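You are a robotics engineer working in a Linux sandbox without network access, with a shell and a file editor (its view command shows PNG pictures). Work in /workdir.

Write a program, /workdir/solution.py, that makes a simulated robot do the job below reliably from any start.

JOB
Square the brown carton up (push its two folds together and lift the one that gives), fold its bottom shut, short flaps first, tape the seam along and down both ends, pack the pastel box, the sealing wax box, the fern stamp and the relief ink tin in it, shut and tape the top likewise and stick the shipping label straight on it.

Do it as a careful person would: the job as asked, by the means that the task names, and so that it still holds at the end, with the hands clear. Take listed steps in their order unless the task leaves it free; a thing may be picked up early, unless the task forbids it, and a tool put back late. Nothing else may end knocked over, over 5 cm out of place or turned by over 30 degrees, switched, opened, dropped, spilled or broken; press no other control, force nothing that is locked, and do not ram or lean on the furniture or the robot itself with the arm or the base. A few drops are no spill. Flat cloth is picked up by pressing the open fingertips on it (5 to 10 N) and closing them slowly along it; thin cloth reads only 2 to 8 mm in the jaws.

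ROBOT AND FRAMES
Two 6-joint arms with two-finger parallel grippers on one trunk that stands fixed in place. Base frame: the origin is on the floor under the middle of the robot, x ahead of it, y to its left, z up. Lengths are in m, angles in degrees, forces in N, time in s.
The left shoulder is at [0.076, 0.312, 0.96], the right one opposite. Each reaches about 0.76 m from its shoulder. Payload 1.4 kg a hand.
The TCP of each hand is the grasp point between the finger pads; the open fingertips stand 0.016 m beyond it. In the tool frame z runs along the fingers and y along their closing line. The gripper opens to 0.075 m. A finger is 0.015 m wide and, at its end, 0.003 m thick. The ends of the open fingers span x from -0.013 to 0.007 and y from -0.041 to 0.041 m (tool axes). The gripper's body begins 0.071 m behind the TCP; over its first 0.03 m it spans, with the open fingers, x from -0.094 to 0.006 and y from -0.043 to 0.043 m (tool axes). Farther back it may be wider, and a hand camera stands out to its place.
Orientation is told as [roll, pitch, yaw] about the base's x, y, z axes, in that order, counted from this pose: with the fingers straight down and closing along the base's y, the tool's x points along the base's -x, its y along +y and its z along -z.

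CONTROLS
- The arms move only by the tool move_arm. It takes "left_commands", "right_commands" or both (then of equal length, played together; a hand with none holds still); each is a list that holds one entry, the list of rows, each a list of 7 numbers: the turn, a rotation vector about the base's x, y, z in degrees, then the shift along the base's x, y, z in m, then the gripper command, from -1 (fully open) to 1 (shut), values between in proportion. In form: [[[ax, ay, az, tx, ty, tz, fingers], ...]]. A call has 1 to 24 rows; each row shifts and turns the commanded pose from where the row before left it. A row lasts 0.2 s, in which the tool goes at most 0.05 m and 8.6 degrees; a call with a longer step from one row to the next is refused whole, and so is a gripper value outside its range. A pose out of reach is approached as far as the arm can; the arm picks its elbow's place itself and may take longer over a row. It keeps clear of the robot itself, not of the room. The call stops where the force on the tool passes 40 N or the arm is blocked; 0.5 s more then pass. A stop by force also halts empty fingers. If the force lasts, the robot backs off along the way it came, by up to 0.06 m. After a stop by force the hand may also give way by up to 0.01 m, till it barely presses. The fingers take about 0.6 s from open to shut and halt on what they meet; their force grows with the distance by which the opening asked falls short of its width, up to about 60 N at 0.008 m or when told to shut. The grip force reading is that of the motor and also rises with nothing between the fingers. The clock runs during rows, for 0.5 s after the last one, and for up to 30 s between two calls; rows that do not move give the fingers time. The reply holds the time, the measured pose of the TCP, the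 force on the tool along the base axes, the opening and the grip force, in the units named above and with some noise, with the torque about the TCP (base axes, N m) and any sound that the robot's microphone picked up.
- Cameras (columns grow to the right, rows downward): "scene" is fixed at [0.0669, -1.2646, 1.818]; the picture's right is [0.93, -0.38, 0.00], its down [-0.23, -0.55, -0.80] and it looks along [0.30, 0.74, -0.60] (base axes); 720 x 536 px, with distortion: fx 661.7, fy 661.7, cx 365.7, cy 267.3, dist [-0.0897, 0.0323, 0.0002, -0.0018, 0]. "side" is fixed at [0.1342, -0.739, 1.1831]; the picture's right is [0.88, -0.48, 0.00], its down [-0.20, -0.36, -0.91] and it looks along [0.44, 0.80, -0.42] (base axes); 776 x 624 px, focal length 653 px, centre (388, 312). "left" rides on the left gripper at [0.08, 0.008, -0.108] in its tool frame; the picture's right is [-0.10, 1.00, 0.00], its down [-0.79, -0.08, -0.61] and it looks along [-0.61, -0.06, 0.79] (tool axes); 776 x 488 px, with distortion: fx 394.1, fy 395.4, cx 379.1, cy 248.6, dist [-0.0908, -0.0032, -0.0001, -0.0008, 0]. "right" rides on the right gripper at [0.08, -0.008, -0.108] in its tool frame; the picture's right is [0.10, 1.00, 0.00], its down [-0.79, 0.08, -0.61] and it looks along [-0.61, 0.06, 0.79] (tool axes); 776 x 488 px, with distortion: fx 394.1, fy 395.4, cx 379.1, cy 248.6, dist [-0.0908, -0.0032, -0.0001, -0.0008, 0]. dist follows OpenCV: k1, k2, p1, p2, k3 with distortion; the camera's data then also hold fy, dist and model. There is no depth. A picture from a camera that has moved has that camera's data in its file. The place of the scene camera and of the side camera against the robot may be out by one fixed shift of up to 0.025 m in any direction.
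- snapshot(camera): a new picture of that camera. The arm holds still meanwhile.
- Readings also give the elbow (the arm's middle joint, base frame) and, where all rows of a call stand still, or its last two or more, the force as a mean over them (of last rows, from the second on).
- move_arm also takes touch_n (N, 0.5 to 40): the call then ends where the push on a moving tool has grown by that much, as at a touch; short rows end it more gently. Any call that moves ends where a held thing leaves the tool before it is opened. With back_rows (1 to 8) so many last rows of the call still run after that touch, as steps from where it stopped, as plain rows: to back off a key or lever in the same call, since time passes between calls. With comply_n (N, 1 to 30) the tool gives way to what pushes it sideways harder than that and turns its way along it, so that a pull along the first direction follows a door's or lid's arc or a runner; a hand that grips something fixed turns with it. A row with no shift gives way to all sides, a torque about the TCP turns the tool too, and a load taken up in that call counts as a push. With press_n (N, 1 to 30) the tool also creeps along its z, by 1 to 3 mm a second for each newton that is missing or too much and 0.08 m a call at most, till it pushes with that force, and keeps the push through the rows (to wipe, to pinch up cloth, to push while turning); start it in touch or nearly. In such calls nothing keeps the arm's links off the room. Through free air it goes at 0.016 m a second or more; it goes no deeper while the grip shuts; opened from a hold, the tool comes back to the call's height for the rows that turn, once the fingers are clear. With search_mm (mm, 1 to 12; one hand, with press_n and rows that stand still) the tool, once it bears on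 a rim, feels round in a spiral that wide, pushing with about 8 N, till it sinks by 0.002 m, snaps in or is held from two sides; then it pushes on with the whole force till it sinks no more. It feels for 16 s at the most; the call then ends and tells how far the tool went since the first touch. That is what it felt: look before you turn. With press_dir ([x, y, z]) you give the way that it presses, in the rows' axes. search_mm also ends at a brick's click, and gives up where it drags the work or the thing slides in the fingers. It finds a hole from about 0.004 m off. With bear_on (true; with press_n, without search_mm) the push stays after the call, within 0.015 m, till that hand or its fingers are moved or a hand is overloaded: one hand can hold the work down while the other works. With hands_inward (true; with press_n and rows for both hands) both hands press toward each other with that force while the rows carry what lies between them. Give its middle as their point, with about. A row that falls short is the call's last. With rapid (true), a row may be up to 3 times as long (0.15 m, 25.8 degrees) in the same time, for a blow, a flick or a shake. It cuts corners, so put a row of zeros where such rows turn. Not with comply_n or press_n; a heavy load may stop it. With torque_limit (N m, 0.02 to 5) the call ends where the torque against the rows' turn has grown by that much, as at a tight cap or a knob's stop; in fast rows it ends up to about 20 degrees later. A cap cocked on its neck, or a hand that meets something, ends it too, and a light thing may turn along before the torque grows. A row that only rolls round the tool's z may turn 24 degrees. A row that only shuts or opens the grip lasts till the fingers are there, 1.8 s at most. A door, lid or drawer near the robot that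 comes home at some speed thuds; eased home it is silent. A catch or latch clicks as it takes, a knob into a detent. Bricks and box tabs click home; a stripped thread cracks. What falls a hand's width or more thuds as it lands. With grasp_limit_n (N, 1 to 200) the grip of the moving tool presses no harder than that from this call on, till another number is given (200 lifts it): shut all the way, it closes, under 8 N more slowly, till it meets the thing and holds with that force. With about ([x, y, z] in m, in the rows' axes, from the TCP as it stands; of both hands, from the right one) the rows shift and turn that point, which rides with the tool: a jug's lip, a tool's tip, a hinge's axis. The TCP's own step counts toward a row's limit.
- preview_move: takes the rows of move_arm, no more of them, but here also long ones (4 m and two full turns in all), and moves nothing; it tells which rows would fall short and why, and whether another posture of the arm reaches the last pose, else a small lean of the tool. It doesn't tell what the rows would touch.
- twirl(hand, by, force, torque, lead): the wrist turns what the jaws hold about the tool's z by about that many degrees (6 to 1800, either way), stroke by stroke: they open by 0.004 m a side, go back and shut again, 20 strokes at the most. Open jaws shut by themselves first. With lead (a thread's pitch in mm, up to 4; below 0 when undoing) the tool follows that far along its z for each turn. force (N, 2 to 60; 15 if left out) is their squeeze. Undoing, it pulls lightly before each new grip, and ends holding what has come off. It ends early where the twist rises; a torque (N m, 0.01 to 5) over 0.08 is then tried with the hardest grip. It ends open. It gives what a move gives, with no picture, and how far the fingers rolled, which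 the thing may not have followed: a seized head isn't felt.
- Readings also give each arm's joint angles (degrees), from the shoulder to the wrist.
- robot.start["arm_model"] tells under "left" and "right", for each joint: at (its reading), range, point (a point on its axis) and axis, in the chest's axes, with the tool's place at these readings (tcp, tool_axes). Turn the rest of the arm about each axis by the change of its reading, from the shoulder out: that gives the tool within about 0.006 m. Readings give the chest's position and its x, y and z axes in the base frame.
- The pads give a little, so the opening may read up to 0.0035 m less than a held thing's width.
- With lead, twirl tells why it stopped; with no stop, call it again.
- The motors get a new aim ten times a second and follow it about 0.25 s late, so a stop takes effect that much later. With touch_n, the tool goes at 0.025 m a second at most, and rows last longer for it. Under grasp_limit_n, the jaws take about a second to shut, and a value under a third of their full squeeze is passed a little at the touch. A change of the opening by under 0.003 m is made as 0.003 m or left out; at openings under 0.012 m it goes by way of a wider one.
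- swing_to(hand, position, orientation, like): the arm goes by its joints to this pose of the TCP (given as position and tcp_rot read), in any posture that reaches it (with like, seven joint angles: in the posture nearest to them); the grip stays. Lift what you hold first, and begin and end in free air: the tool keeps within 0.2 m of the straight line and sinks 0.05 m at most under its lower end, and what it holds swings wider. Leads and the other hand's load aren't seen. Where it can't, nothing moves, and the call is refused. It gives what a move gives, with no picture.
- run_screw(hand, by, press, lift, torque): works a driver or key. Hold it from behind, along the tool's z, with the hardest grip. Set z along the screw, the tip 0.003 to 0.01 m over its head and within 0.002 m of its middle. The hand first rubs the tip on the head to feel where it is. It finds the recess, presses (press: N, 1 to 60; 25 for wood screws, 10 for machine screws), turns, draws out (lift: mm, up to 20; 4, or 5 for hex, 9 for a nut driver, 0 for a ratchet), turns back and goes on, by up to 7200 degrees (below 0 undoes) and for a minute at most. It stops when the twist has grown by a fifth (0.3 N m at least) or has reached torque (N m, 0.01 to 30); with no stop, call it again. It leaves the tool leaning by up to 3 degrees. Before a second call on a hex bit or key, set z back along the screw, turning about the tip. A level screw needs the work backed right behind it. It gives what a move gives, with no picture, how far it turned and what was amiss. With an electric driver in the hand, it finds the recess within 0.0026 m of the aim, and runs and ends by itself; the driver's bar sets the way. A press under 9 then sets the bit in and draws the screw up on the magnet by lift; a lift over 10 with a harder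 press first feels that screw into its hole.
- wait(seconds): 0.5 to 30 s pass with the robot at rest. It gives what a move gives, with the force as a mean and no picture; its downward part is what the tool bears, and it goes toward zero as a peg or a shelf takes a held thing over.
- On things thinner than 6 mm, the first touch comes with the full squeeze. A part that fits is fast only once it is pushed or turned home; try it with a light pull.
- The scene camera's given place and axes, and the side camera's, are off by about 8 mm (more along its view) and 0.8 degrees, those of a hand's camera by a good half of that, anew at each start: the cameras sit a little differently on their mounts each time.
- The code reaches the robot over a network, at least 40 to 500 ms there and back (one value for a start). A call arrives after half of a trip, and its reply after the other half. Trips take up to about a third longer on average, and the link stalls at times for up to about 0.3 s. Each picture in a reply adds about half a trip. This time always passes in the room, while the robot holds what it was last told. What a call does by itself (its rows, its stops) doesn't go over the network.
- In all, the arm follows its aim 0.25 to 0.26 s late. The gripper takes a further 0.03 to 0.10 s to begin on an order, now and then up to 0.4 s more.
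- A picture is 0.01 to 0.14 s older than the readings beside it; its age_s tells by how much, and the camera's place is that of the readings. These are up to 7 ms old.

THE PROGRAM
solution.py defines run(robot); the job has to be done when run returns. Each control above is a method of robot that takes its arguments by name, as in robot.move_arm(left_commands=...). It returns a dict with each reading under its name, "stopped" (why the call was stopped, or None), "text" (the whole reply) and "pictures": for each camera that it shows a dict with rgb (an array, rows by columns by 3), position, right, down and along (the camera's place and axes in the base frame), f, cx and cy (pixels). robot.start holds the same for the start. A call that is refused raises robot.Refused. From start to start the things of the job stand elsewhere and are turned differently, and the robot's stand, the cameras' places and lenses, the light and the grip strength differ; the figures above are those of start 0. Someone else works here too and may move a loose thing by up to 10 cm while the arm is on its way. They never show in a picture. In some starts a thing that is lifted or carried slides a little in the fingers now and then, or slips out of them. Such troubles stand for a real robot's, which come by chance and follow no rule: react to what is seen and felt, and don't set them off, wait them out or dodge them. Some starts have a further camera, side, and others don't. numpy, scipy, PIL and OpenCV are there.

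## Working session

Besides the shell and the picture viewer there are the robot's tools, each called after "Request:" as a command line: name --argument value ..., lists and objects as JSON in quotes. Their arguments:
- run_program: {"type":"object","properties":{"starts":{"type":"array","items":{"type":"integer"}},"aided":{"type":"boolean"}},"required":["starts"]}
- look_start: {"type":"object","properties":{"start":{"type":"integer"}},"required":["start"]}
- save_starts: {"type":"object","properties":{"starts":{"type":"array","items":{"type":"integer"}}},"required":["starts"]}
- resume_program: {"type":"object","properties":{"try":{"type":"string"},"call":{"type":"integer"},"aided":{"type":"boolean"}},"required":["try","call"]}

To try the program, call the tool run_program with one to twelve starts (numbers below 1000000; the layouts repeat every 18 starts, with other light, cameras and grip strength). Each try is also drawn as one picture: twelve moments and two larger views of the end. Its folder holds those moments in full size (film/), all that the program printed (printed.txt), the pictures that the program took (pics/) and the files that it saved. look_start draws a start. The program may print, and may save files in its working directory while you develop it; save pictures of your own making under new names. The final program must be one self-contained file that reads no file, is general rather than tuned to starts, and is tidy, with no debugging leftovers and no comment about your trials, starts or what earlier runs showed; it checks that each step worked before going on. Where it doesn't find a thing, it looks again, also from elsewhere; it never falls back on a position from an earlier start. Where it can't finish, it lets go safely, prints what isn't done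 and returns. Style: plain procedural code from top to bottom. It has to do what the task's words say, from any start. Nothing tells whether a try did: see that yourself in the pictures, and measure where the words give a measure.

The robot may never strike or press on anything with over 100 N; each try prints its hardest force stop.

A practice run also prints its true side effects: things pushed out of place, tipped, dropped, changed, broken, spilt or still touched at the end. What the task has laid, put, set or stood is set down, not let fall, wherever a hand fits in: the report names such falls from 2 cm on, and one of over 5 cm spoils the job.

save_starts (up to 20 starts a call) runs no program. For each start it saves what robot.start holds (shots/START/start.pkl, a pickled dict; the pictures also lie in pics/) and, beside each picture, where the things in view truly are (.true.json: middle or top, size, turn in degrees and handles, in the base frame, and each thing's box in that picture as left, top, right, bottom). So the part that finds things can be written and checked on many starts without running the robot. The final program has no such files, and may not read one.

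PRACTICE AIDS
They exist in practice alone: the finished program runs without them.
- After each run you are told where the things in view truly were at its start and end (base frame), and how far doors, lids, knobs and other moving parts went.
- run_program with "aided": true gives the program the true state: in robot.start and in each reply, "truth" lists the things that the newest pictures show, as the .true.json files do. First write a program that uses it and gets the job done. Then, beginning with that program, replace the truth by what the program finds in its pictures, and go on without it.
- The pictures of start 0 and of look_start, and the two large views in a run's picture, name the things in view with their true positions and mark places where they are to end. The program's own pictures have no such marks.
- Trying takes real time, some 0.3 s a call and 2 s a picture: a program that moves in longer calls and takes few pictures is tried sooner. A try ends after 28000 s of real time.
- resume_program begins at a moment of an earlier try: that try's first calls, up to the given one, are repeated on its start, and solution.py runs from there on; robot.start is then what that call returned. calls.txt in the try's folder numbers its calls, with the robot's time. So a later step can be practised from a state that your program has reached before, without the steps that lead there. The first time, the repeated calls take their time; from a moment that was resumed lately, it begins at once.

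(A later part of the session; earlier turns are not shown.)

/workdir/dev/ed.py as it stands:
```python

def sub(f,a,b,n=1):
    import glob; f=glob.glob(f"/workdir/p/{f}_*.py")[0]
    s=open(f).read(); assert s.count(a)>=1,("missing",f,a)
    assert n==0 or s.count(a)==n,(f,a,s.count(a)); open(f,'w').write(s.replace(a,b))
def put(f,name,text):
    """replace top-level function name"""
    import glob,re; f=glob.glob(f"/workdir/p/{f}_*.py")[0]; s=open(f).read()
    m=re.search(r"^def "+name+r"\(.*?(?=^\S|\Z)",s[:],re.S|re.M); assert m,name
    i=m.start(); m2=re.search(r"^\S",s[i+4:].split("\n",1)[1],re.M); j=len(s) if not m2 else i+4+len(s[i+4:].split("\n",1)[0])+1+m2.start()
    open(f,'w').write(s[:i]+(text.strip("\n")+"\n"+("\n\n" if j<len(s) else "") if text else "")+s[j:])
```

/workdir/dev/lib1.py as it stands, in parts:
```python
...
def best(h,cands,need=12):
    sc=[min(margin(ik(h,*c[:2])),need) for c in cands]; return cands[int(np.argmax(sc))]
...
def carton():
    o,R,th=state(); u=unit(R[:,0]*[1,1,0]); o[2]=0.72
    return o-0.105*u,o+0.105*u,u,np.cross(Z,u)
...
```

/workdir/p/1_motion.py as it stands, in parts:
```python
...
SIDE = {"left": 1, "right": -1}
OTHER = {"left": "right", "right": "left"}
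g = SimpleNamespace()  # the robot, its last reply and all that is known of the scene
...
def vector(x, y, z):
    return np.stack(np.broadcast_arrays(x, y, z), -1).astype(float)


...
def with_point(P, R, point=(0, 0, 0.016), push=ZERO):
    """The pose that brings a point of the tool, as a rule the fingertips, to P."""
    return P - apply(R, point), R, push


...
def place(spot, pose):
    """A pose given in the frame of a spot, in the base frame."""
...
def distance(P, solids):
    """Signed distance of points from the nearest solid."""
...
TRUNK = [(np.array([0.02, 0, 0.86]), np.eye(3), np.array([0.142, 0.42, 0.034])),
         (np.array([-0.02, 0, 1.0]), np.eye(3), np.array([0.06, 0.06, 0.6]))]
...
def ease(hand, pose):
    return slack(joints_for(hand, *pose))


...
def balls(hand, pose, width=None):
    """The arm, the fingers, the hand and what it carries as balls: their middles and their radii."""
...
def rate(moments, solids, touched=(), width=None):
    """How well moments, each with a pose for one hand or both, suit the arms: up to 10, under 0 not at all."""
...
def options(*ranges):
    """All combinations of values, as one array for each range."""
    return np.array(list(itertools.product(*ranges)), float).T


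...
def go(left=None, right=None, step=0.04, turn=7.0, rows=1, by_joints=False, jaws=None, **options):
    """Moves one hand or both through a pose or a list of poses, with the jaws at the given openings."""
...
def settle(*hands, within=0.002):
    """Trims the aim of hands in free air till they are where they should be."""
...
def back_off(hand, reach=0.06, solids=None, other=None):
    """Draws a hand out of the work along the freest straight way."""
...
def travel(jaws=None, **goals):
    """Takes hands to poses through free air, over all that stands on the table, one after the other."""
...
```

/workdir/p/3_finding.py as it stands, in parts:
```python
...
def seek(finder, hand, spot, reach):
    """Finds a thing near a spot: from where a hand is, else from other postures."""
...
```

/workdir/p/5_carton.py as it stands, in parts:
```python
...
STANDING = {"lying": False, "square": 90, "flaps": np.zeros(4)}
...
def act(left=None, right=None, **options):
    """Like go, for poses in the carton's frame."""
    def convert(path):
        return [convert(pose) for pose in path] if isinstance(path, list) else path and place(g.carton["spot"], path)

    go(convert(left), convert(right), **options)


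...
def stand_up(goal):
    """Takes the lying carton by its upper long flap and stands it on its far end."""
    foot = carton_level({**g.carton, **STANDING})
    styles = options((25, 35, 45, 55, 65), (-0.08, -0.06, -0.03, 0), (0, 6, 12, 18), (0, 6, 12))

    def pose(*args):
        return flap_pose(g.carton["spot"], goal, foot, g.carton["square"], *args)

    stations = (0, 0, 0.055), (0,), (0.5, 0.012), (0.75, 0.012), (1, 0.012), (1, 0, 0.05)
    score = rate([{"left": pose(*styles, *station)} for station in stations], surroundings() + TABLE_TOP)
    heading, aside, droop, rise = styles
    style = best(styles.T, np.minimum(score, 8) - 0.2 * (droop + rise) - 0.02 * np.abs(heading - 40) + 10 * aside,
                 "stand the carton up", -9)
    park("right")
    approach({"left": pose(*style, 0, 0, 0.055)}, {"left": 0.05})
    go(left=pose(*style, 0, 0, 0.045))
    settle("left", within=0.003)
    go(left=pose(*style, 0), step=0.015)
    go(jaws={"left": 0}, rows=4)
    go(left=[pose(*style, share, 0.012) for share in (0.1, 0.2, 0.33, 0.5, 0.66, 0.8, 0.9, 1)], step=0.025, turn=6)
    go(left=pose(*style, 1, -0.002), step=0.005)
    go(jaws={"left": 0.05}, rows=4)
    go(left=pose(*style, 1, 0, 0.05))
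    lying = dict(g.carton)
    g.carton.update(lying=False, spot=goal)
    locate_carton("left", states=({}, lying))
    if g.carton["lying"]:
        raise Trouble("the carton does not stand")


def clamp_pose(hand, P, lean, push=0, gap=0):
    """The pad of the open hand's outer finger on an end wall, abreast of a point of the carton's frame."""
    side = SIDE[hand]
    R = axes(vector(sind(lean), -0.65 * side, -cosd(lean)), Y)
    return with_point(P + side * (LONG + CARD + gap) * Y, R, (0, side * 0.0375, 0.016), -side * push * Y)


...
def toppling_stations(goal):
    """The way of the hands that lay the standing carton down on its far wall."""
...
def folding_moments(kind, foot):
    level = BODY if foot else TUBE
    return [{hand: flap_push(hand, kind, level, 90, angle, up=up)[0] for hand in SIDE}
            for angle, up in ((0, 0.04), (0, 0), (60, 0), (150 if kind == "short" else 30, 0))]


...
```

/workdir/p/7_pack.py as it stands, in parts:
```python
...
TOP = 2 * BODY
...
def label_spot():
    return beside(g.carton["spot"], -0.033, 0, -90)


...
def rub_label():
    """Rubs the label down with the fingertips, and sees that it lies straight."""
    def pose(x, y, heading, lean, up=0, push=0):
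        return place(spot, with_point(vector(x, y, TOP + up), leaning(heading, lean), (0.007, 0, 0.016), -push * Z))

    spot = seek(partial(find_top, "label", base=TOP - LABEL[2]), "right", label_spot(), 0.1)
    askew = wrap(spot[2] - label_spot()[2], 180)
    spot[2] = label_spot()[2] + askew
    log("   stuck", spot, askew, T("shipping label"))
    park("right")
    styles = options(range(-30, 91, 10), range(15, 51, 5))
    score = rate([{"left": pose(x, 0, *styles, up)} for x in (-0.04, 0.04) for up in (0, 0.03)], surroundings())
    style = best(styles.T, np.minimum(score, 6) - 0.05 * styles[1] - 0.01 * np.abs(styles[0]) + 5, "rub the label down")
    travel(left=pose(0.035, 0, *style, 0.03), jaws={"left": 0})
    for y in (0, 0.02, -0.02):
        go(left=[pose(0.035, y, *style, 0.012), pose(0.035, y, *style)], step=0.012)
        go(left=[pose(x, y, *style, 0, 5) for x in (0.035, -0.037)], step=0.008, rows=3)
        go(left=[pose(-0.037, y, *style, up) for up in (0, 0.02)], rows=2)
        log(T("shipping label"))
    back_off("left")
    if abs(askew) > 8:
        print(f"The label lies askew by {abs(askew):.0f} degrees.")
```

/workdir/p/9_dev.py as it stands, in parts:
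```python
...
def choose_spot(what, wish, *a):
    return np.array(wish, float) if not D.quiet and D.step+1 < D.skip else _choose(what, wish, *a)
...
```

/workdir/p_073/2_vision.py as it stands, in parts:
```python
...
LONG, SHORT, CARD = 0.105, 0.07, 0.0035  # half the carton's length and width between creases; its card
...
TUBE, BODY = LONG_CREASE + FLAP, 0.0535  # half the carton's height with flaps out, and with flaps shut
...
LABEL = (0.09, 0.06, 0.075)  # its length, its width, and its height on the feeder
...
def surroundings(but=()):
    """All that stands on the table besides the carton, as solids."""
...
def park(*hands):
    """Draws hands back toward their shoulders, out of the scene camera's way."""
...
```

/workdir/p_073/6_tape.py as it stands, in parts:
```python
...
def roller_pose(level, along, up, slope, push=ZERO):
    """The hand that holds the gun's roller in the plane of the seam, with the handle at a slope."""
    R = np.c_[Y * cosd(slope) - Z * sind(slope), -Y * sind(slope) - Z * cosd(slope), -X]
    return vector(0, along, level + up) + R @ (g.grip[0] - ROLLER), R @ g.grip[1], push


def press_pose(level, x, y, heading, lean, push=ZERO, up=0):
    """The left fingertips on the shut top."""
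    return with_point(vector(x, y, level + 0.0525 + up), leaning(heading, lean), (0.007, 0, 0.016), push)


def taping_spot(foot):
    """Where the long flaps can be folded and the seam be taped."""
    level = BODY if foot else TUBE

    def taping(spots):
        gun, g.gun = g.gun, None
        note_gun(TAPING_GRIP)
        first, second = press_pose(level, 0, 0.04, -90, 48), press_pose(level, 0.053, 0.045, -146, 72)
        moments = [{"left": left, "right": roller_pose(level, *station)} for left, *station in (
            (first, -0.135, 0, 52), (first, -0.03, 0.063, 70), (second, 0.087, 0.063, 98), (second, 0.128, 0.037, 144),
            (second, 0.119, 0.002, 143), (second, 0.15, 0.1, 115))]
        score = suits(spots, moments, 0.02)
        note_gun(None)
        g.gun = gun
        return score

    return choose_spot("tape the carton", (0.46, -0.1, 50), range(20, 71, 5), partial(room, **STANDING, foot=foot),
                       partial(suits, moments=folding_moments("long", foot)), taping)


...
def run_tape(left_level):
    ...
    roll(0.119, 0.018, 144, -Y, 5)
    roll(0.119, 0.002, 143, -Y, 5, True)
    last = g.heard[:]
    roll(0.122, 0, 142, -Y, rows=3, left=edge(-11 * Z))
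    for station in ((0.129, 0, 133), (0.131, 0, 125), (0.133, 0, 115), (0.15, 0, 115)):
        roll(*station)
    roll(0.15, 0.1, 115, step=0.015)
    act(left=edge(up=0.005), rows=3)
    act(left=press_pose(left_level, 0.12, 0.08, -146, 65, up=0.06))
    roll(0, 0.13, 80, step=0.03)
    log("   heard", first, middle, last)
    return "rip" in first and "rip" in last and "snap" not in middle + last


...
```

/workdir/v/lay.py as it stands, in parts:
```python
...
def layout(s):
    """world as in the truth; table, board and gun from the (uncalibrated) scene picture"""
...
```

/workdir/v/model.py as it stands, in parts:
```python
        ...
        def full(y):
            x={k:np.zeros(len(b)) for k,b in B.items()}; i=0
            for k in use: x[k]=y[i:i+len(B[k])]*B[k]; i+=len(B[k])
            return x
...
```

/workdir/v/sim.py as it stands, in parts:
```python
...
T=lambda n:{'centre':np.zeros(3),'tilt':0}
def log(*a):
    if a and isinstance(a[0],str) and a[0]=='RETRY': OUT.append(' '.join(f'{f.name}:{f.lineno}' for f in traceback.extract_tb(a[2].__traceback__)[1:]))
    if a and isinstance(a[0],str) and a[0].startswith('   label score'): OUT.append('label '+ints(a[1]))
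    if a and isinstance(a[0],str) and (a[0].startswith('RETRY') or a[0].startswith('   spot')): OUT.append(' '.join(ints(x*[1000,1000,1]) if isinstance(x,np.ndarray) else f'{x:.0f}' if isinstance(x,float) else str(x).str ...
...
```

```bash
cd /workdir; cat > /tmp/t1.py <<'E'
exec(open('/workdir/v/lay.py').read())
layout(5)
for sp in ((0.45,-0.1,50),(0.46,-0.1,50),(0.44,-0.22,35),(0.42,-0.1,50),(0.45,-0.1,40),(0.45,-0.1,60)):
  g.carton={"spot":np.array(sp),"lying":False,"square":90,"foot":0,"flaps":np.full(4,90.)}
  st=toppling_stations(np.array([0.43,-0.1,-30]))
  for h in SIDE:
    out=[]
    for (spot,P,lean),gap,up in [(st[0],0.025,0.03),(st[0],0.012,0)]+[(s,0,0) for s in st]:
        pose=place(spot,clamp_pose(h,P+up*Z,lean,0,gap)); B,r=balls(h,pose,0.075)
        d=(distance(B,TRUNK)-r-np.clip(0.06-1.5*r,-0.005,0.013))[5:]
        out.append(f'{d.min()*1000:.0f}#{d.argmin()+5}/{ease(h,pose):.0f}')
    print(sp,h,*out)
E
python3 /tmp/t1.py; grep -n -A22 "topple" runs/072_start0/log.txt | cut -c1-190 | head -50
```

```text
(0.45, -0.1, 50) left -10#27/14 -0#27/15 9#27/15 21#27/23 44#27/46 103#28/53 156#28/31 169#28/25 191#28/17 206#5/10
(0.45, -0.1, 50) right 232#5/11 233#5/15 227#27/15 225#27/21 159#27/41 95#27/47 49#28/34 48#28/35 54#28/36 68#28/37
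(0.46, -0.1, 50) left -0#27/15 10#27/15 19#27/15 31#27/24 50#27/46 106#28/52 156#28/31 169#28/25 191#28/17 206#5/10
(0.46, -0.1, 50) right 228#5/10 230#5/15 235#5/15 235#27/21 166#27/41 98#27/48 49#28/34 48#28/35 54#28/36 68#28/37
(0.44, -0.22, 35) left -19#27/19 -12#27/19 -5#27/19 19#27/31 60#28/50 115#28/46 156#28/31 169#28/25 191#28/17 206#5/10
(0.44, -0.22, 35) right 175#27/3 165#27/9 157#27/11 164#27/20 128#27/39 85#28/43 49#28/34 48#28/35 54#28/36 68#28/37
(0.42, -0.1, 50) left -40#27/1 -30#27/5 -21#27/8 -7#27/22 26#27/43 95#28/54 156#28/31 169#28/25 191#28/17 206#5/10
(0.42, -0.1, 50) right 216#27/13 206#27/15 197#27/15 197#27/21 139#27/42 87#28/45 49#28/34 48#28/35 54#28/36 68#28/37
(0.45, -0.1, 40) left -11#27/18 -3#27/18 5#27/19 25#27/31 58#27/45 113#28/50 156#28/31 169#28/25 191#28/17 206#5/10
(0.45, -0.1, 40) right 201#27/15 192#27/15 185#27/16 191#27/24 143#27/46 91#28/46 49#28/34 48#28/35 54#28/36 68#28/37
(0.45, -0.1, 60) left -1#27/-28 10#27/-25 21#27/-25 24#27/15 32#27/48 93#28/53 156#28/31 169#28/25 191#28/17 206#5/10
(0.45, -0.1, 60) right 190#5/-26 199#5/-14 206#5/-9 233#5/17 176#27/37 99#27/49 49#28/34 48#28/35 54#28/36 68#28/37
166:== 12 topple  t=674.3 real=518
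167-   spot lay the carton down [  0.51  -0.02 -20.  ] 5.0
168-t691.3 L 335,-74,908 e-1,1,-3/0 F0,0,0 m13 
169-t702.7 R 509,-211,911 e-1,2,0/1 F1,0,0 m5 
170-   shot 20 left
171-   shot 21 right
172-   shot 22 scene
173-   fit [67 56 37] [64 38 33] 0.84
174-   LOCATED 471,-79,50 sq86 fl93,90,89,90 moved4 err -3,4,-1.8 th87
175-t707.9 L 345,-79,881 e0,-1,0/0 F1,0,-1 m13 R 498,-202,880 e3,2,-1/0 F1,0,0 m14 
176-t709.1 R 493,-204,883 e-2,-1,1/0 F0,0,0 m14 
177-t711.0 L 354,-87,882 e0,-2,1/1 F2,-1,-1 m13 R 484,-194,882 e-2,1,0/1 F-1,1,0 m14  | c472,-81,841 psi51 th87 
178-t712.9 L 355,-88,883 e1,-3,1/1 F4,-3,-1 m13 R 484,-194,882 e-1,2,0/0 F-4,3,0 m14  | c473,-81,842 psi52 th87 
179-t715.2 L 376,-43,914 e1,-2,-2/1 F3,-3,1 m23 R 499,-156,912 e0,2,-4/1 F-3,3,0 m21  | c487,-51,856 psi48 th87 tilt14 
180-t718.2 L 404,42,948 e0,-4,3/1 F3,-4,-1 m46 R 488,-102,944 e0,2,-2/1 F-2,5,-1 m38  | c483,-13,869 psi29 th87 tilt45 
181-t720.6 L 443,90,946 e-4,-3,-2/1 F-1,-3,2 m51 R 460,-74,946 e0,4,-2/1 F0,4,0 m44  | c474,6,862 psi5 th87 tilt32 
182-t723.1 L 468,83,938 e-5,-2,-2/1 F-2,-4,1 m30 R 419,-74,941 e4,3,2/1 F2,5,-2 m52  | c454,-4,852 psi-18 th87 tilt26 
183-t724.8 L 485,76,922 e-5,-3,0/1 F-1,-4,0 m23 R 433,-79,922 e2,4,0/1 F1,3,1 m49  | c465,-7,834 psi-19 th87 tilt22 
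184-t726.6 L 519,63,898 e-6,-3,-1/1 F-1,-4,0 m15 R 468,-91,897 e2,4,-2/1 F1,4,1 m46  | c487,-14,813 psi-19 th87 tilt9 
185-t728.5 L 548,52,873 e-3,-4,1/1 F-1,-4,0 m8 R 496,-101,876 e3,4,3/1 F2,4,0 m44  | c507,-22,795 psi-19 th87 
186-t730.0 L 551,52,869 e0,-5,1/0 F-2,-4,0 m8 R 498,-101,875 e5,4,7/1 F3,5,-3 m44  | c510,-22,794 psi-19 th87 
187-t732.0 L 550,57,869 e-1,1,-3/1 F0,0,1 m8 R 497,-105,874 e4,0,1/1 F1,1,-2 m44  | c508,-22,793 psi-19 th87 
188-t733.3 L 556,69,880 e-1,-1,-2/0 F0,1,1 m6 R 491,-118,884 e3,1,2/0 F0,0,0 m45 
```

```bash
cd /workdir; python3 - <<'E'
exec(open('/workdir/dev/ed.py').read())
sub(5,'''    return with_point(P + side * (LONG + CARD + gap) * Y, R, (0, side * 0.0375, 0.016), -side * push * Y)''',
'''    ahead = 1.2 * gap * (hand == "left" and lean > 60)  # keeps the camera off the trunk
    return with_point(P + vector(ahead, side * (LONG + CARD + gap), 0), R, (0, side * 0.0375, 0.016), -side * push * Y)''')
sub(6,'''    return choose_spot("tape the carton", (0.46, -0.1, 50), range(20, 71, 5), partial(room, **STANDING, foot=foot),
                       partial(suits, moments=folding_moments("long", foot)), taping)''',
'''    toppling = [{hand: clamp_pose(hand, TOPPLING_HOLD - (SHORT + CARD) * -X, 70) for hand in SIDE}] * (not foot)
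    return choose_spot("tape the carton", (0.46, -0.1, 50), range(20, 71, 5), partial(room, **STANDING, foot=foot),
                       partial(suits, moments=folding_moments("long", foot)), taping,
                       partial(suits, moments=toppling, width=0.075))'''.replace('TOPPLING_HOLD - (SHORT + CARD) * -X','vector(-0.0483, 0, TUBE + 0.028)'))
sub(6,'''    act(left=press_pose(left_level, 0.12, 0.08, -146, 65, up=0.06))
''','''    back_off("left", 0.08, other=place(g.carton["spot"], roller_pose(level, 0.08, 0.115, 100)))
''')
E
(timeout 570 python3 v/sim.py 4 9 11 12 > /tmp/s1.txt 2>&1 &  timeout 570 python3 v/sim.py 5 7 15 16 > /tmp/s2.txt 2>&1; wait); cat /tmp/s1.txt /tmp/s2.txt | grep -v -E "arms[0-9]+@(fold_short|swing_flaps)[^ ]*$"
```

```text
--- 4 t=1113 calls=436 pics=137 cpu=85
  square_up[81s] trunkr-6@square_up:166 lackl-28@locate_carton:202
  label -2,10,-5,10,-9,10,-16,10,-24,10,-50,-15,-62,-23
  w:58 rub_label:147 best:8
  RETRY rub_label no way within reach to rub the label down
  w:58 rub_label:147 best:8
  RETRY rub_label no way within reach to rub the label down
  w:58 rub_label:147 best:8
  RETRY rub_label no way within reach to rub the label down
  GAVE UP no way within reach to rub the label down
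--- 9 t=1126 calls=436 pics=135 cpu=100
  square_up[83s] trunkr-6@square_up:166 lackl-28@locate_carton:202
  tape_seam[144s] arms13@run_tape:213
  label 8,6,7,10,9,10,9,10,4,10,-2,10,-11,5
  DONE
--- 11 t=1117 calls=438 pics=137 cpu=100
  square_up[86s] lackl-15@locate_carton:202
  label -2,-1,-2,6,2,10,5,10,-1,10,-9,10,-25,10
  w:58 rub_label:147 best:8
  RETRY rub_label no way within reach to rub the label down
  w:58 rub_label:147 best:8
  RETRY rub_label no way within reach to rub the label down
  w:58 rub_label:147 best:8
  RETRY rub_label no way within reach to rub the label down
  GAVE UP no way within reach to rub the label down
--- 12 t=1136 calls=430 pics=135 cpu=93
  square_up[85s] trunkr-7@drag:63 lackl-13@locate_carton:202
  lay_for_standing[34s] easel-1@transfer:239
  topple[54s] easel-1@transfer:245
  tape_seam[144s] arms13@run_tape:213
  label 1,10,-1,10,-6,10,-11,10,-19,10,-37,-7,-58,-23
  DONE
--- 5 t=1105 calls=427 pics=134 cpu=82
  ready_gun[20s] thingsr-14@move_gun:71
  square_up[81s] arms5@square_up:169 lackl-15@locate_carton:202
  move_gun[25s] thingsr-28@lay_gun:57
  label 8,4,6,7,6,10,10,10,8,10,2,10,-7,10
  DONE
--- 7 t=1081 calls=416 pics=129 cpu=79
  topple[54s] easel0@transfer:245
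  label 5,10,3,10,0,10,-5,6,-11,-23,-19,-23,-40,-23
  DONE
--- 15 t=1123 calls=430 pics=135 cpu=87
  square_up[80s] lackl-21@locate_carton:202
  tape_seam[145s] thingsl-13@run_tape:216
  tape_seam[145s] thingsl-8@run_tape:220
  label 1,-5,-2,-2,-3,5,0,10,7,10,3,10,-6,10
  DONE
--- 16 t=1128 calls=434 pics=135 cpu=105
  lay_for_standing[35s] easel0@transfer:245
  tape_seam[145s] arms-0@run_tape:213 thingsl-3@run_tape:216
  label -3,6,2,10,-2,10,-7,10,-15,10,-29,10,-62,-14
  DONE
```

```bash
cd /workdir; python3 - <<'E'
exec(open('/workdir/dev/ed.py').read())
sub(7,'''    park("right")
    styles = options(range(-30, 91, 10), range(15, 51, 5))
    score = rate([{"left": pose(x, 0, *styles, up)} for x in (-0.04, 0.04) for up in (0, 0.03)], surroundings())
    style = best(styles.T, np.minimum(score, 6) - 0.05 * styles[1] - 0.01 * np.abs(styles[0]) + 5, "rub the label down")
    travel(left=pose(0.035, 0, *style, 0.03), jaws={"left": 0})
    for y in (0, 0.02, -0.02):
        go(left=[pose(0.035, y, *style, 0.012), pose(0.035, y, *style)], step=0.012)
        go(left=[pose(x, y, *style, 0, 5) for x in (0.035, -0.037)], step=0.008, rows=3)
        go(left=[pose(-0.037, y, *style, up) for up in (0, 0.02)], rows=2)
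        log(T("shipping label"))
    back_off("left")
''','''    hand = "right" if spot[1] < -0.06 else "left"
    park(OTHER[hand])
    styles = options(range(-30, 101, 10), range(15, 51, 5))
    score = rate([{hand: pose(x, 0, *styles, up)} for x in (-0.04, 0.04) for up in (0, 0.03)], surroundings())
    style = best(styles.T, np.minimum(score, 6) - 0.05 * styles[1] - 0.01 * np.abs(styles[0]), "rub the label down", -9)
    travel(**{hand: pose(0.035, 0, *style, 0.03)}, jaws={hand: 0})
    settle(hand, within=0.003)
    for y in (0, 0.018, -0.018):
        go(**{hand: [pose(0.035, y, *style, 0.012), pose(0.035, y, *style)]}, step=0.012)
        go(**{hand: [pose(x, y, *style, 0, 5) for x in (0.035, -0.037)]}, step=0.008, rows=3)
        go(**{hand: [pose(-0.037, y, *style, up) for up in (0, 0.02)]}, rows=2)
        log(T("shipping label"))
    back_off(hand)
''')
sub(7,'''    spot = seek(partial(find_top, "label", base=TOP - LABEL[2]), "right", label_spot(), 0.1)''','''    park("left")
    spot = seek(partial(find_top, "label", base=TOP - LABEL[2]), "right", label_spot(), 0.1)''')
sub(7,'''    hand = "right" if spot[1] < -0.06 else "left"
    park(OTHER[hand])
''','''    hand = "right" if spot[1] < -0.06 else "left"
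    if hand == "left":
        park("right")
''')
E
sed -n '213p;216p;220p' p/6_tape.py; sed -n '166p;169p' p/5_carton.py; dev/mk all; (nohup python3 v/sim.py 4 11 1 3 6 8 10 13 14 17 > /tmp/s3.txt 2>&1 &)
```

```text
        roll(*station)
    roll(0.119, 0.033, 144, -Y, 4.5, rows=3, left=edge(2.5 * Y - 15 * Z))
    roll(0.122, 0, 142, -Y, rows=3, left=edge(-11 * Z))
        go(left=[holding(ahead, up - 0.006, min(13, 0.7 * angle), 10, aside) for angle in angles],
    back_off("left", 0.07, TABLE_TOP + carton_solids(spot=beside(flat(), 0, SHORT + 0.058), square=146), lifting(146))
```

Request:
run_program --starts '[36,2,5,7]' --aided true

```text
start 36: the program ran to its end; ended at 610 s after 281 calls; force stops 0; side effects: none; picture: runs/073_start36/film.png
truly, at the start (base frame, m): pastel box middle [0.405, 0.252, 0.731], turned -26.0 degrees; brown carton inside top [0.498, -0.047, 0.793], turned -111.0 degrees; sealing wax box middle [0.414, 0.148, 0.73], turned -4.0 degrees; fern stamp middle [0.572, 0.229, 0.732], turned -149.0 degrees; relief ink tin middle [0.535, 0.124, 0.737], turned 62.0 degrees; shipping label middle [0.703, 0.185, 0.795], turned -78.0 degrees; brown carton back bottom flap middle [0.409, -0.163, 0.731], turned to 0.0 degrees (shut 90.0, open 0.0); brown carton right bottom flap middle [0.4, -0.197, 0.724], turned to -0.0 degrees (shut 90.0, open 0.0); brown carton front bottom flap middle [0.459, -0.032, 0.722], turned to 0.0 degrees (shut 90.0, open 0.0); brown carton back wall middle [0.489, -0.194, 0.731], turned to 178.0 degrees (shut 90.0, open 0.0); brown carton left bottom flap middle [0.476, -0.001, 0.728], turned to 0.0 degrees (shut 90.0, open 0.0); brown carton right wall middle [0.477, -0.227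, 0.724], turned to 2.0 degrees (shut 90.0, open 0.0); brown carton left wall middle [0.553, -0.031, 0.728], turned to 2.0 degrees (shut 90.0, open 0.0); brown carton back top flap middle [0.57, -0.225, 0.731], turned to 0.0 degrees (shut 90.0, open 0.0); brown carton right top flap middle [0.554, -0.256, 0.724], turned to -0.0 degrees (shut 90.0, open 0.0); brown carton front top flap middle [0.62, -0.095, 0.722], turned to 0.0 degrees (shut 90.0, open 0.0)
truly, at the end (base frame, m): brown carton middle [0.458, -0.108, 0.841], turned -47.0 degrees; pastel box middle [0.405, 0.252, 0.731], turned -26.0 degrees; brown carton inside top [0.511, -0.06, 0.886], turned -47.0 degrees; sealing wax box middle [0.521, 0.333, 0.73], turned -1.0 degrees; fern stamp middle [0.572, 0.229, 0.732], turned -149.0 degrees; relief ink tin middle [0.41, 0.393, 0.737], turned 0.0 degrees; shipping label middle [0.703, 0.185, 0.795], turned -78.0 degrees; red tape gun middle [0.544, -0.497, 0.749], turned 33.0 degrees; brown carton front bottom flap middle [0.479, -0.089, 0.914], turned to 52.2 degrees (shut 90.0, open 0.0); brown carton left bottom flap middle [0.463, -0.01, 0.889], turned to 88.8 degrees (shut 90.0, open 0.0); brown carton back bottom flap middle [0.556, -0.024, 0.925], turned to 24.7 degrees (shut 90.0, open 0.0); brown carton left wall middle [0.44, 0.017, 0.841], turned to 87.9 degrees (shut 90.0, open 0.0); brown carton right bottom flap middle [0.562, -0.113, 0.889], turned to 88.2 degrees (shut 90.0, open 0.0); brown carton back wall middle [0.567, -0.014, 0.841], turned to 92.1 degrees (shut 90.0, open 0.0); brown carton right wall middle [0.585, -0.14, 0.841], turned to 87.9 degrees (shut 90.0, open 0.0); brown carton left top flap middle [0.44, 0.017, 0.759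], turned to 0.0 degrees (shut 90.0, open 0.0)
truly, parts that move: brown carton back bottom flap turns from 90 (shut) to 0 (open) degrees: 0 at the start, -7.8 to 47.9 on the way, 24.7 at the end; brown carton right bottom flap turns from 90 (shut) to 0 (open) degrees: -0 at the start, -1.4 to 145.5 on the way, 88.2 at the end; brown carton front bottom flap turns from 90 (shut) to 0 (open) degrees: 0 at the start, -4 to 90.3 on the way, 52.2 at the end; brown carton back wall turns from 90 (shut) to 0 (open) degrees: 178 at the start, 45 to 178 on the way, 92.1 at the end; brown carton left bottom flap turns from 90 (shut) to 0 (open) degrees: 0 at the start, 0 to 146.5 on the way, 88.8 at the end; brown carton right wall turns from 90 (shut) to 0 (open) degrees: 2 at the start, 2 to 135 on the way, 87.9 at the end; brown carton left wall turns from 90 (shut) to 0 (open) degrees: 2 at the start, 2 to 135 on the way, 87.9 at the end; brown carton back top flap turns from 90 (shut) to 0 (open) degrees: 0 at the start, -1 to 10.6 on the way, 1.7 at the end
tape seam: a pose is out of reach
tape seam: a pose is out of reach
tape seam: the carton has moved
The job is not done: the carton has moved

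start 2: the program crashed; ended at 173 s after 76 calls; force stops 0; side effects: pastel box was let fall 5 cm into its place; picture: runs/073_start2/film.png
truly, at the start (base frame, m): brown carton middle [0.47, -0.221, 0.722], turned -73.0 degrees; pastel box middle [0.46, 0.016, 0.731], turned -102.0 degrees; brown carton inside top [0.428, -0.234, 0.793], turned -73.0 degrees; sealing wax box middle [0.575, -0.017, 0.73], turned 123.0 degrees; fern stamp middle [0.59, 0.076, 0.732], turned 62.0 degrees; relief ink tin middle [0.707, -0.158, 0.737], turned 98.0 degrees; shipping label middle [0.672, 0.034, 0.795], turned -95.0 degrees; brown carton left bottom flap middle [0.381, -0.212, 0.728], turned to 0.0 degrees (shut 90.0, open 0.0); brown carton front bottom flap middle [0.388, -0.246, 0.722], turned to 0.0 degrees (shut 90.0, open 0.0); brown carton left wall middle [0.46, -0.187, 0.728], turned to 2.0 degrees (shut 90.0, open 0.0); brown carton back bottom flap middle [0.43, -0.38, 0.731], turned to 0.0 degrees (shut 90.0, open 0.0); brown carton right bottom flap middle [0.444, -0.412, 0.724], turned to -0.0 degrees (shut 90.0, open 0.0); brown carton back wall middle [0.512, -0.354, 0.731], turned to 178.0 degrees (shut 90.0, open 0.0); brown carton left top flap middle [0.539, -0.162, 0.728], turned to 0.0 degrees (shut 90.0, open 0.0); brown carton front top flap middle [0.553, -0.195, 0.722], turned to 0.0 degrees (shut 90.0, open 0.0); brown carton right wall middle [0.523, -0.388, 0.724], turned to 2.0 degrees (shut 90.0, open 0.0)
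truly, at the end (base frame, m): brown carton middle [0.47, -0.221, 0.722], turned -73.0 degrees; pastel box middle [0.472, 0.145, 0.731], turned -145.0 degrees; brown carton inside top [0.428, -0.234, 0.793], turned -73.0 degrees; sealing wax box middle [0.575, -0.017, 0.73], turned 123.0 degrees; fern stamp middle [0.574, 0.297, 0.732], turned 89.0 degrees; relief ink tin middle [0.707, -0.158, 0.737], turned 98.0 degrees; shipping label middle [0.672, 0.034, 0.795], turned -95.0 degrees; label feeder middle [0.709, 0.031, 0.757], turned -95.0 degrees; brown carton left top flap middle [0.539, -0.162, 0.728], turned to 0.0 degrees (shut 90.0, open 0.0); brown carton left wall middle [0.46, -0.187, 0.728], turned to 2.0 degrees (shut 90.0, open 0.0); brown carton front top flap middle [0.553, -0.195, 0.722], turned to 0.0 degrees (shut 90.0, open 0.0); brown carton left bottom flap middle [0.381, -0.212, 0.728], turned to 0.0 degrees (shut 90.0, open 0.0); leaflet middle [0.874, 0.38, 0.853], turned -90.0 degrees
truly, parts that move: brown carton left bottom flap turns from 90 (shut) to 0 (open) degrees: 0 at the start, 0 to 0 on the way, 0 at the end; brown carton front bottom flap turns from 90 (shut) to 0 (open) degrees: 0 at the start, 0 to 0 on the way, 0 at the end; brown carton left wall turns from 90 (shut) to 0 (open) degrees: 2 at the start, 2 to 2 on the way, 2 at the end; brown carton back bottom flap turns from 90 (shut) to 0 (open) degrees: 0 at the start, 0 to 0 on the way, 0 at the end; brown carton right bottom flap turns from 90 (shut) to 0 (open) degrees: -0 at the start, -0 to -0 on the way, -0 at the end; brown carton back wall turns from 90 (shut) to 0 (open) degrees: 178 at the start, 178 to 178 on the way, 178 at the end; brown carton left top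 flap turns from 90 (shut) to 0 (open) degrees: 0 at the start, 0 to 0 on the way, 0 at the end; brown carton front top flap turns from 90 (shut) to 0 (open) degrees: 0 at the start, 0 to 0 on the way, 0 at the end
shift: an arm fell short of its way: stopped in row 8 (left hand): the held thing left the tool; the commanded pose is now the measured one
Traceback (most recent call last):
  File "solution.py", line 2078, in attempt
    return step(*args)
  File "solution.py", line 1211, in shift
    set_down(spot + 90 * Z * (turn % 180 == 90), grip_pose(name, spot, 0, lean, tilt))
    ~~~~~~~~^^^^^^^^^^^^^^^^^^^^^^^^^^^^^^^^^^^^^^^^^^^^^^^^^^^^^^^^^^^^^^^^^^^^^^^^^^
  File "solution.py", line 1170, in set_down
    carry(raised(pose, 0.035))
    ~~~~~^^^^^^^^^^^^^^^^^^^^^
  File "solution.py", line 1156, in carry
    travel(**{g.held.hand: pose})
    ~~~~~~^^^^^^^^^^^^^^^^^^^^^^^
  File "solution.py", line 446, in travel
    go(**{hand: path[1:]}, by_joints=True, jaws={hand: (jaws or g.jaws).get(hand, g.jaws[hand])})
    ~~^^^^^^^^^^^^^^^^^^^^^^^^^^^^^^^^^^^^^^^^^^^^^^^^^^^^^^^^^^^^^^^^^^^^^^^^^^^^^^^^^^^^^^^^^^^
  File "solution.py", line 2194, in go
    try: _go(left, right, **k)
         ~~~^^^^^^^^^^^^^^^^^^
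  File "solution.py", line 372, in go
    send(commands, **options)
    ~~~~^^^^^^^^^^^^^^^^^^^^^
  File "solution.py", line 348, in send
    raise Trouble("an arm fell short of its way: " + str(g.reply["stopped"] or "out of reach"))
<run_path>.Trouble: an arm fell short of its way: stopped in row 8 (left hand): the held thing left the tool; the commanded pose is now the measured one

During handling of the above exception, another exception occurred:

Traceback (most recent call last):
  File "solution.py", line 2140, in run
    job()
    ~~~^^
  File "solution.py", line 2120, in job
    clear_goods()
    ~~~~~~~~~~~^^
  File "solution.py", line 2221, in wrapped
    try: return _f(*a, **k)
                ~~^^^^^^^^^
  File "solution.py", line 1226, in clear_goods
    attempt(shift, *max(ways)[2:])
    ~~~~~~~^^^^^^^^^^^^^^^^^^^^^^^
  File "solution.py", line 2084, in attempt
    withdraw()
    ~~~~~~~~^^
  File "solution.py", line 2069, in withdraw
    step()
    ~~~~^^
  File "solution.py", line 1181, in put_back
    g.held, g.carried[g.held.hand] = None, np.zeros((0, 4))
                      ^^^^^^^^^^^
AttributeError: 'NoneType' object has no attribute 'hand'

start 5: the program ran to its end; ended at 734 s after 383 calls; force stops 0; side effects: none; picture: runs/073_start5/film.png
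truly, at the start (base frame, m): brown carton middle [0.385, -0.046, 0.722], turned -63.0 degrees; pastel box middle [0.332, 0.282, 0.731], turned 164.0 degrees; brown carton inside top [0.346, -0.067, 0.793], turned -63.0 degrees; sealing wax box middle [0.413, 0.158, 0.73], turned -97.0 degrees; fern stamp middle [0.436, 0.252, 0.732], turned 176.0 degrees; relief ink tin middle [0.506, 0.143, 0.737], turned -107.0 degrees; shipping label middle [0.585, 0.188, 0.795], turned -85.0 degrees; brown carton left bottom flap middle [0.296, -0.053, 0.728], turned to 0.0 degrees (shut 90.0, open 0.0); brown carton front bottom flap middle [0.308, -0.086, 0.722], turned to 0.0 degrees (shut 90.0, open 0.0); brown carton left wall middle [0.369, -0.015, 0.728], turned to 2.0 degrees (shut 90.0, open 0.0); brown carton back bottom flap middle [0.373, -0.21, 0.731], turned to 0.0 degrees (shut 90.0, open 0.0); brown carton back wall middle [0.449, -0.17, 0.731], turned to 178.0 degrees (shut 90.0, open 0.0); brown carton left top flap middle [0.442, 0.023, 0.728], turned to 0.0 degrees (shut 90.0, open 0.0); brown carton front top flap middle [0.462, -0.007, 0.722], turned to 0.0 degrees (shut 90.0, open 0.0); brown carton right bottom flap middle [0.392, -0.239, 0.724], turned to -0.0 degrees (shut 90.0, open 0.0); brown carton right wall middle [0.466, -0.202, 0.724], turned to 2.0 degrees (shut 90.0, open 0.0)
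truly, at the end (base frame, m): brown carton middle [0.36, 0.001, 0.841], turned -97.0 degrees; pastel box middle [0.363, 0.358, 0.731], turned -168.0 degrees; brown carton inside top [0.431, -0.008, 0.886], turned -97.0 degrees; sealing wax box middle [0.517, 0.331, 0.73], turned 167.0 degrees; fern stamp middle [0.436, 0.252, 0.732], turned 176.0 degrees; relief ink tin middle [0.339, 0.242, 0.737], turned 16.0 degrees; shipping label middle [0.585, 0.188, 0.795], turned -85.0 degrees; red tape gun middle [0.505, -0.508, 0.749], turned 57.0 degrees; brown carton front bottom flap middle [0.384, -0.002, 0.918], turned to 43.3 degrees (shut 90.0, open 0.0); brown carton back bottom flap middle [0.482, -0.021, 0.922], turned to 33.0 degrees (shut 90.0, open 0.0); brown carton right bottom flap middle [0.423, -0.082, 0.886], turned to 93.9 degrees (shut 90.0, open 0.0); brown carton left bottom flap middle [0.438, 0.059, 0.889], turned to 88.9 degrees (shut 90.0, open 0.0); brown carton right wall middle [0.417, -0.117, 0.841], turned to 87.2 degrees (shut 90.0, open 0.0); brown carton back wall middle [0.501, -0.024, 0.841], turned to 92.8 degrees (shut 90.0, open 0.0); brown carton left wall middle [0.444, 0.094, 0.841], turned to 87.2 degrees (shut 90.0, open 0.0); brown carton right top flap middle [0.417, -0.117, 0.759], turned to -0.0 degrees (shut 90.0, open 0.0)
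truly, parts that move: brown carton left bottom flap turns from 90 (shut) to 0 (open) degrees: 0 at the start, 0 to 146 on the way, 88.9 at the end; brown carton front bottom flap turns from 90 (shut) to 0 (open) degrees: 0 at the start, -3 to 82.3 on the way, 43.3 at the end; brown carton left wall turns from 90 (shut) to 0 (open) degrees: 2 at the start, 2 to 135 on the way, 87.2 at the end; brown carton back bottom flap turns from 90 (shut) to 0 (open) degrees: 0 at the start, -10.5 to 63.6 on the way, 33 at the end; brown carton back wall turns from 90 (shut) to 0 (open) degrees: 178 at the start, 45 to 178 on the way, 92.8 at the end; brown carton left top flap turns from 90 (shut) to 0 (open) degrees: 0 at the start, 0 to 0 on the way, 0 at the end; brown carton front top flap turns from 90 (shut) to 0 (open) degrees: 0 at the start, -3.1 to 8.1 on the way, 0.6 at the end; brown carton right bottom flap turns from 90 (shut) to 0 (open) degrees: -0 at the start, -0.1 to 152.4 on the way, 93.9 at the end
square up: an arm fell short of its way: out of reach
While withdrawing: an arm fell short of its way: out of reach
lay for standing: an arm fell short of its way: out of reach
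While withdrawing: an arm fell short of its way: out of reach
lay for standing: the carton has moved
tape seam: an arm fell short of its way: stopped in row 8 (right hand): the arm was blocked; the commanded pose is now the measured one
While withdrawing: an arm fell short of its way: out of reach
tape seam: the carton is not where it should be
tape seam: the carton is not where it should be
The job is not done: the carton is not where it should be

start 7: the program crashed; ended at 147 s after 65 calls; force stops 0; side effects: none; picture: runs/073_start7/film.png
truly, at the start (base frame, m): brown carton middle [0.517, -0.143, 0.722], turned -123.0 degrees; pastel box middle [0.418, 0.09, 0.731], turned -46.0 degrees; brown carton inside top [0.48, -0.118, 0.793], turned -123.0 degrees; sealing wax box middle [0.546, 0.081, 0.73], turned 8.0 degrees; fern stamp middle [0.49, 0.197, 0.732], turned -137.0 degrees; relief ink tin middle [0.366, 0.192, 0.737], turned -38.0 degrees; shipping label middle [0.637, 0.083, 0.795], turned -78.0 degrees; brown carton back bottom flap middle [0.368, -0.212, 0.731], turned to 0.0 degrees (shut 90.0, open 0.0); brown carton right bottom flap middle [0.352, -0.244, 0.724], turned to -0.0 degrees (shut 90.0, open 0.0); brown carton front bottom flap middle [0.445, -0.095, 0.722], turned to 0.0 degrees (shut 90.0, open 0.0); brown carton left bottom flap middle [0.468, -0.068, 0.728], turned to 0.0 degrees (shut 90.0, open 0.0); brown carton back wall middle [0.44, -0.26, 0.731], turned to 178.0 degrees (shut 90.0, open 0.0); brown carton right wall middle [0.421, -0.289, 0.724], turned to 2.0 degrees (shut 90.0, open 0.0); brown carton left wall middle [0.537, -0.114, 0.728], turned to 2.0 degrees (shut 90.0, open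 0.0); brown carton back top flap middle [0.512, -0.307, 0.731], turned to 0.0 degrees (shut 90.0, open 0.0); brown carton right top flap middle [0.49, -0.335, 0.724], turned to -0.0 degrees (shut 90.0, open 0.0)
truly, at the end (base frame, m): brown carton middle [0.517, -0.143, 0.722], turned -123.0 degrees; pastel box middle [0.418, 0.09, 0.731], turned -46.0 degrees; brown carton inside top [0.48, -0.118, 0.793], turned -123.0 degrees; sealing wax box middle [0.546, 0.081, 0.73], turned 8.0 degrees; fern stamp middle [0.435, 0.3, 0.732], turned -95.0 degrees; relief ink tin middle [0.366, 0.192, 0.737], turned -38.0 degrees; shipping label middle [0.637, 0.083, 0.795], turned -78.0 degrees; label feeder middle [0.674, 0.091, 0.757], turned -78.0 degrees; brown carton left bottom flap middle [0.468, -0.068, 0.728], turned to 0.0 degrees (shut 90.0, open 0.0); brown carton front bottom flap middle [0.445, -0.095, 0.722], turned to 0.0 degrees (shut 90.0, open 0.0); leaflet middle [0.824, 0.43, 0.853], turned -90.0 degrees; brown carton left wall middle [0.537, -0.114, 0.728], turned to 2.0 degrees (shut 90.0, open 0.0)
truly, parts that move: brown carton back bottom flap turns from 90 (shut) to 0 (open) degrees: 0 at the start, 0 to 0 on the way, 0 at the end; brown carton right bottom flap turns from 90 (shut) to 0 (open) degrees: -0 at the start, -0 to -0 on the way, -0 at the end; brown carton front bottom flap turns from 90 (shut) to 0 (open) degrees: 0 at the start, 0 to 0 on the way, 0 at the end; brown carton left bottom flap turns from 90 (shut) to 0 (open) degrees: 0 at the start, 0 to 0 on the way, 0 at the end; brown carton back wall turns from 90 (shut) to 0 (open) degrees: 178 at the start, 178 to 178 on the way, 178 at the end; brown carton right wall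 turns from 90 (shut) to 0 (open) degrees: 2 at the start, 2 to 2 on the way, 2 at the end; brown carton left wall turns from 90 (shut) to 0 (open) degrees: 2 at the start, 2 to 2 on the way, 2 at the end; brown carton back top flap turns from 90 (shut) to 0 (open) degrees: 0 at the start, 0 to 0 on the way, 0 at the end
shift: an arm fell short of its way: stopped in row 9 (left hand): the held thing left the tool; the commanded pose is now the measured one
Traceback (most recent call last):
  File "solution.py", line 2078, in attempt
    return step(*args)
  File "solution.py", line 1211, in shift
    set_down(spot + 90 * Z * (turn % 180 == 90), grip_pose(name, spot, 0, lean, tilt))
    ~~~~~~~~^^^^^^^^^^^^^^^^^^^^^^^^^^^^^^^^^^^^^^^^^^^^^^^^^^^^^^^^^^^^^^^^^^^^^^^^^^
  File "solution.py", line 1170, in set_down
    carry(raised(pose, 0.035))
    ~~~~~^^^^^^^^^^^^^^^^^^^^^
  File "solution.py", line 1156, in carry
    travel(**{g.held.hand: pose})
    ~~~~~~^^^^^^^^^^^^^^^^^^^^^^^
  File "solution.py", line 446, in travel
    go(**{hand: path[1:]}, by_joints=True, jaws={hand: (jaws or g.jaws).get(hand, g.jaws[hand])})
    ~~^^^^^^^^^^^^^^^^^^^^^^^^^^^^^^^^^^^^^^^^^^^^^^^^^^^^^^^^^^^^^^^^^^^^^^^^^^^^^^^^^^^^^^^^^^^
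  File "solution.py", line 2194, in go
    try: _go(left, right, **k)
         ~~~^^^^^^^^^^^^^^^^^^
  File "solution.py", line 372, in go
    send(commands, **options)
    ~~~~^^^^^^^^^^^^^^^^^^^^^
  File "solution.py", line 348, in send
    raise Trouble("an arm fell short of its way: " + str(g.reply["stopped"] or "out of reach"))
<run_path>.Trouble: an arm fell short of its way: stopped in row 9 (left hand): the held thing left the tool; the commanded pose is now the measured one

During handling of the above exception, another exception occurred:

Traceback (most recent call last):
  File "solution.py", line 2140, in run
    job()
    ~~~^^
  File "solution.py", line 2120, in job
    clear_goods()
    ~~~~~~~~~~~^^
  File "solution.py", line 2221, in wrapped
    try: return _f(*a, **k)
                ~~^^^^^^^^^
  File "solution.py", line 1226, in clear_goods
    attempt(shift, *max(ways)[2:])
    ~~~~~~~^^^^^^^^^^^^^^^^^^^^^^^
  File "solution.py", line 2084, in attempt
    withdraw()
    ~~~~~~~~^^
  File "solution.py", line 2069, in withdraw
    step()
    ~~~~^^
  File "solution.py", line 1181, in put_back
    g.held, g.carried[g.held.hand] = None, np.zeros((0, 4))
                      ^^^^^^^^^^^
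AttributeError: 'NoneType' object has no attribute 'hand'
```

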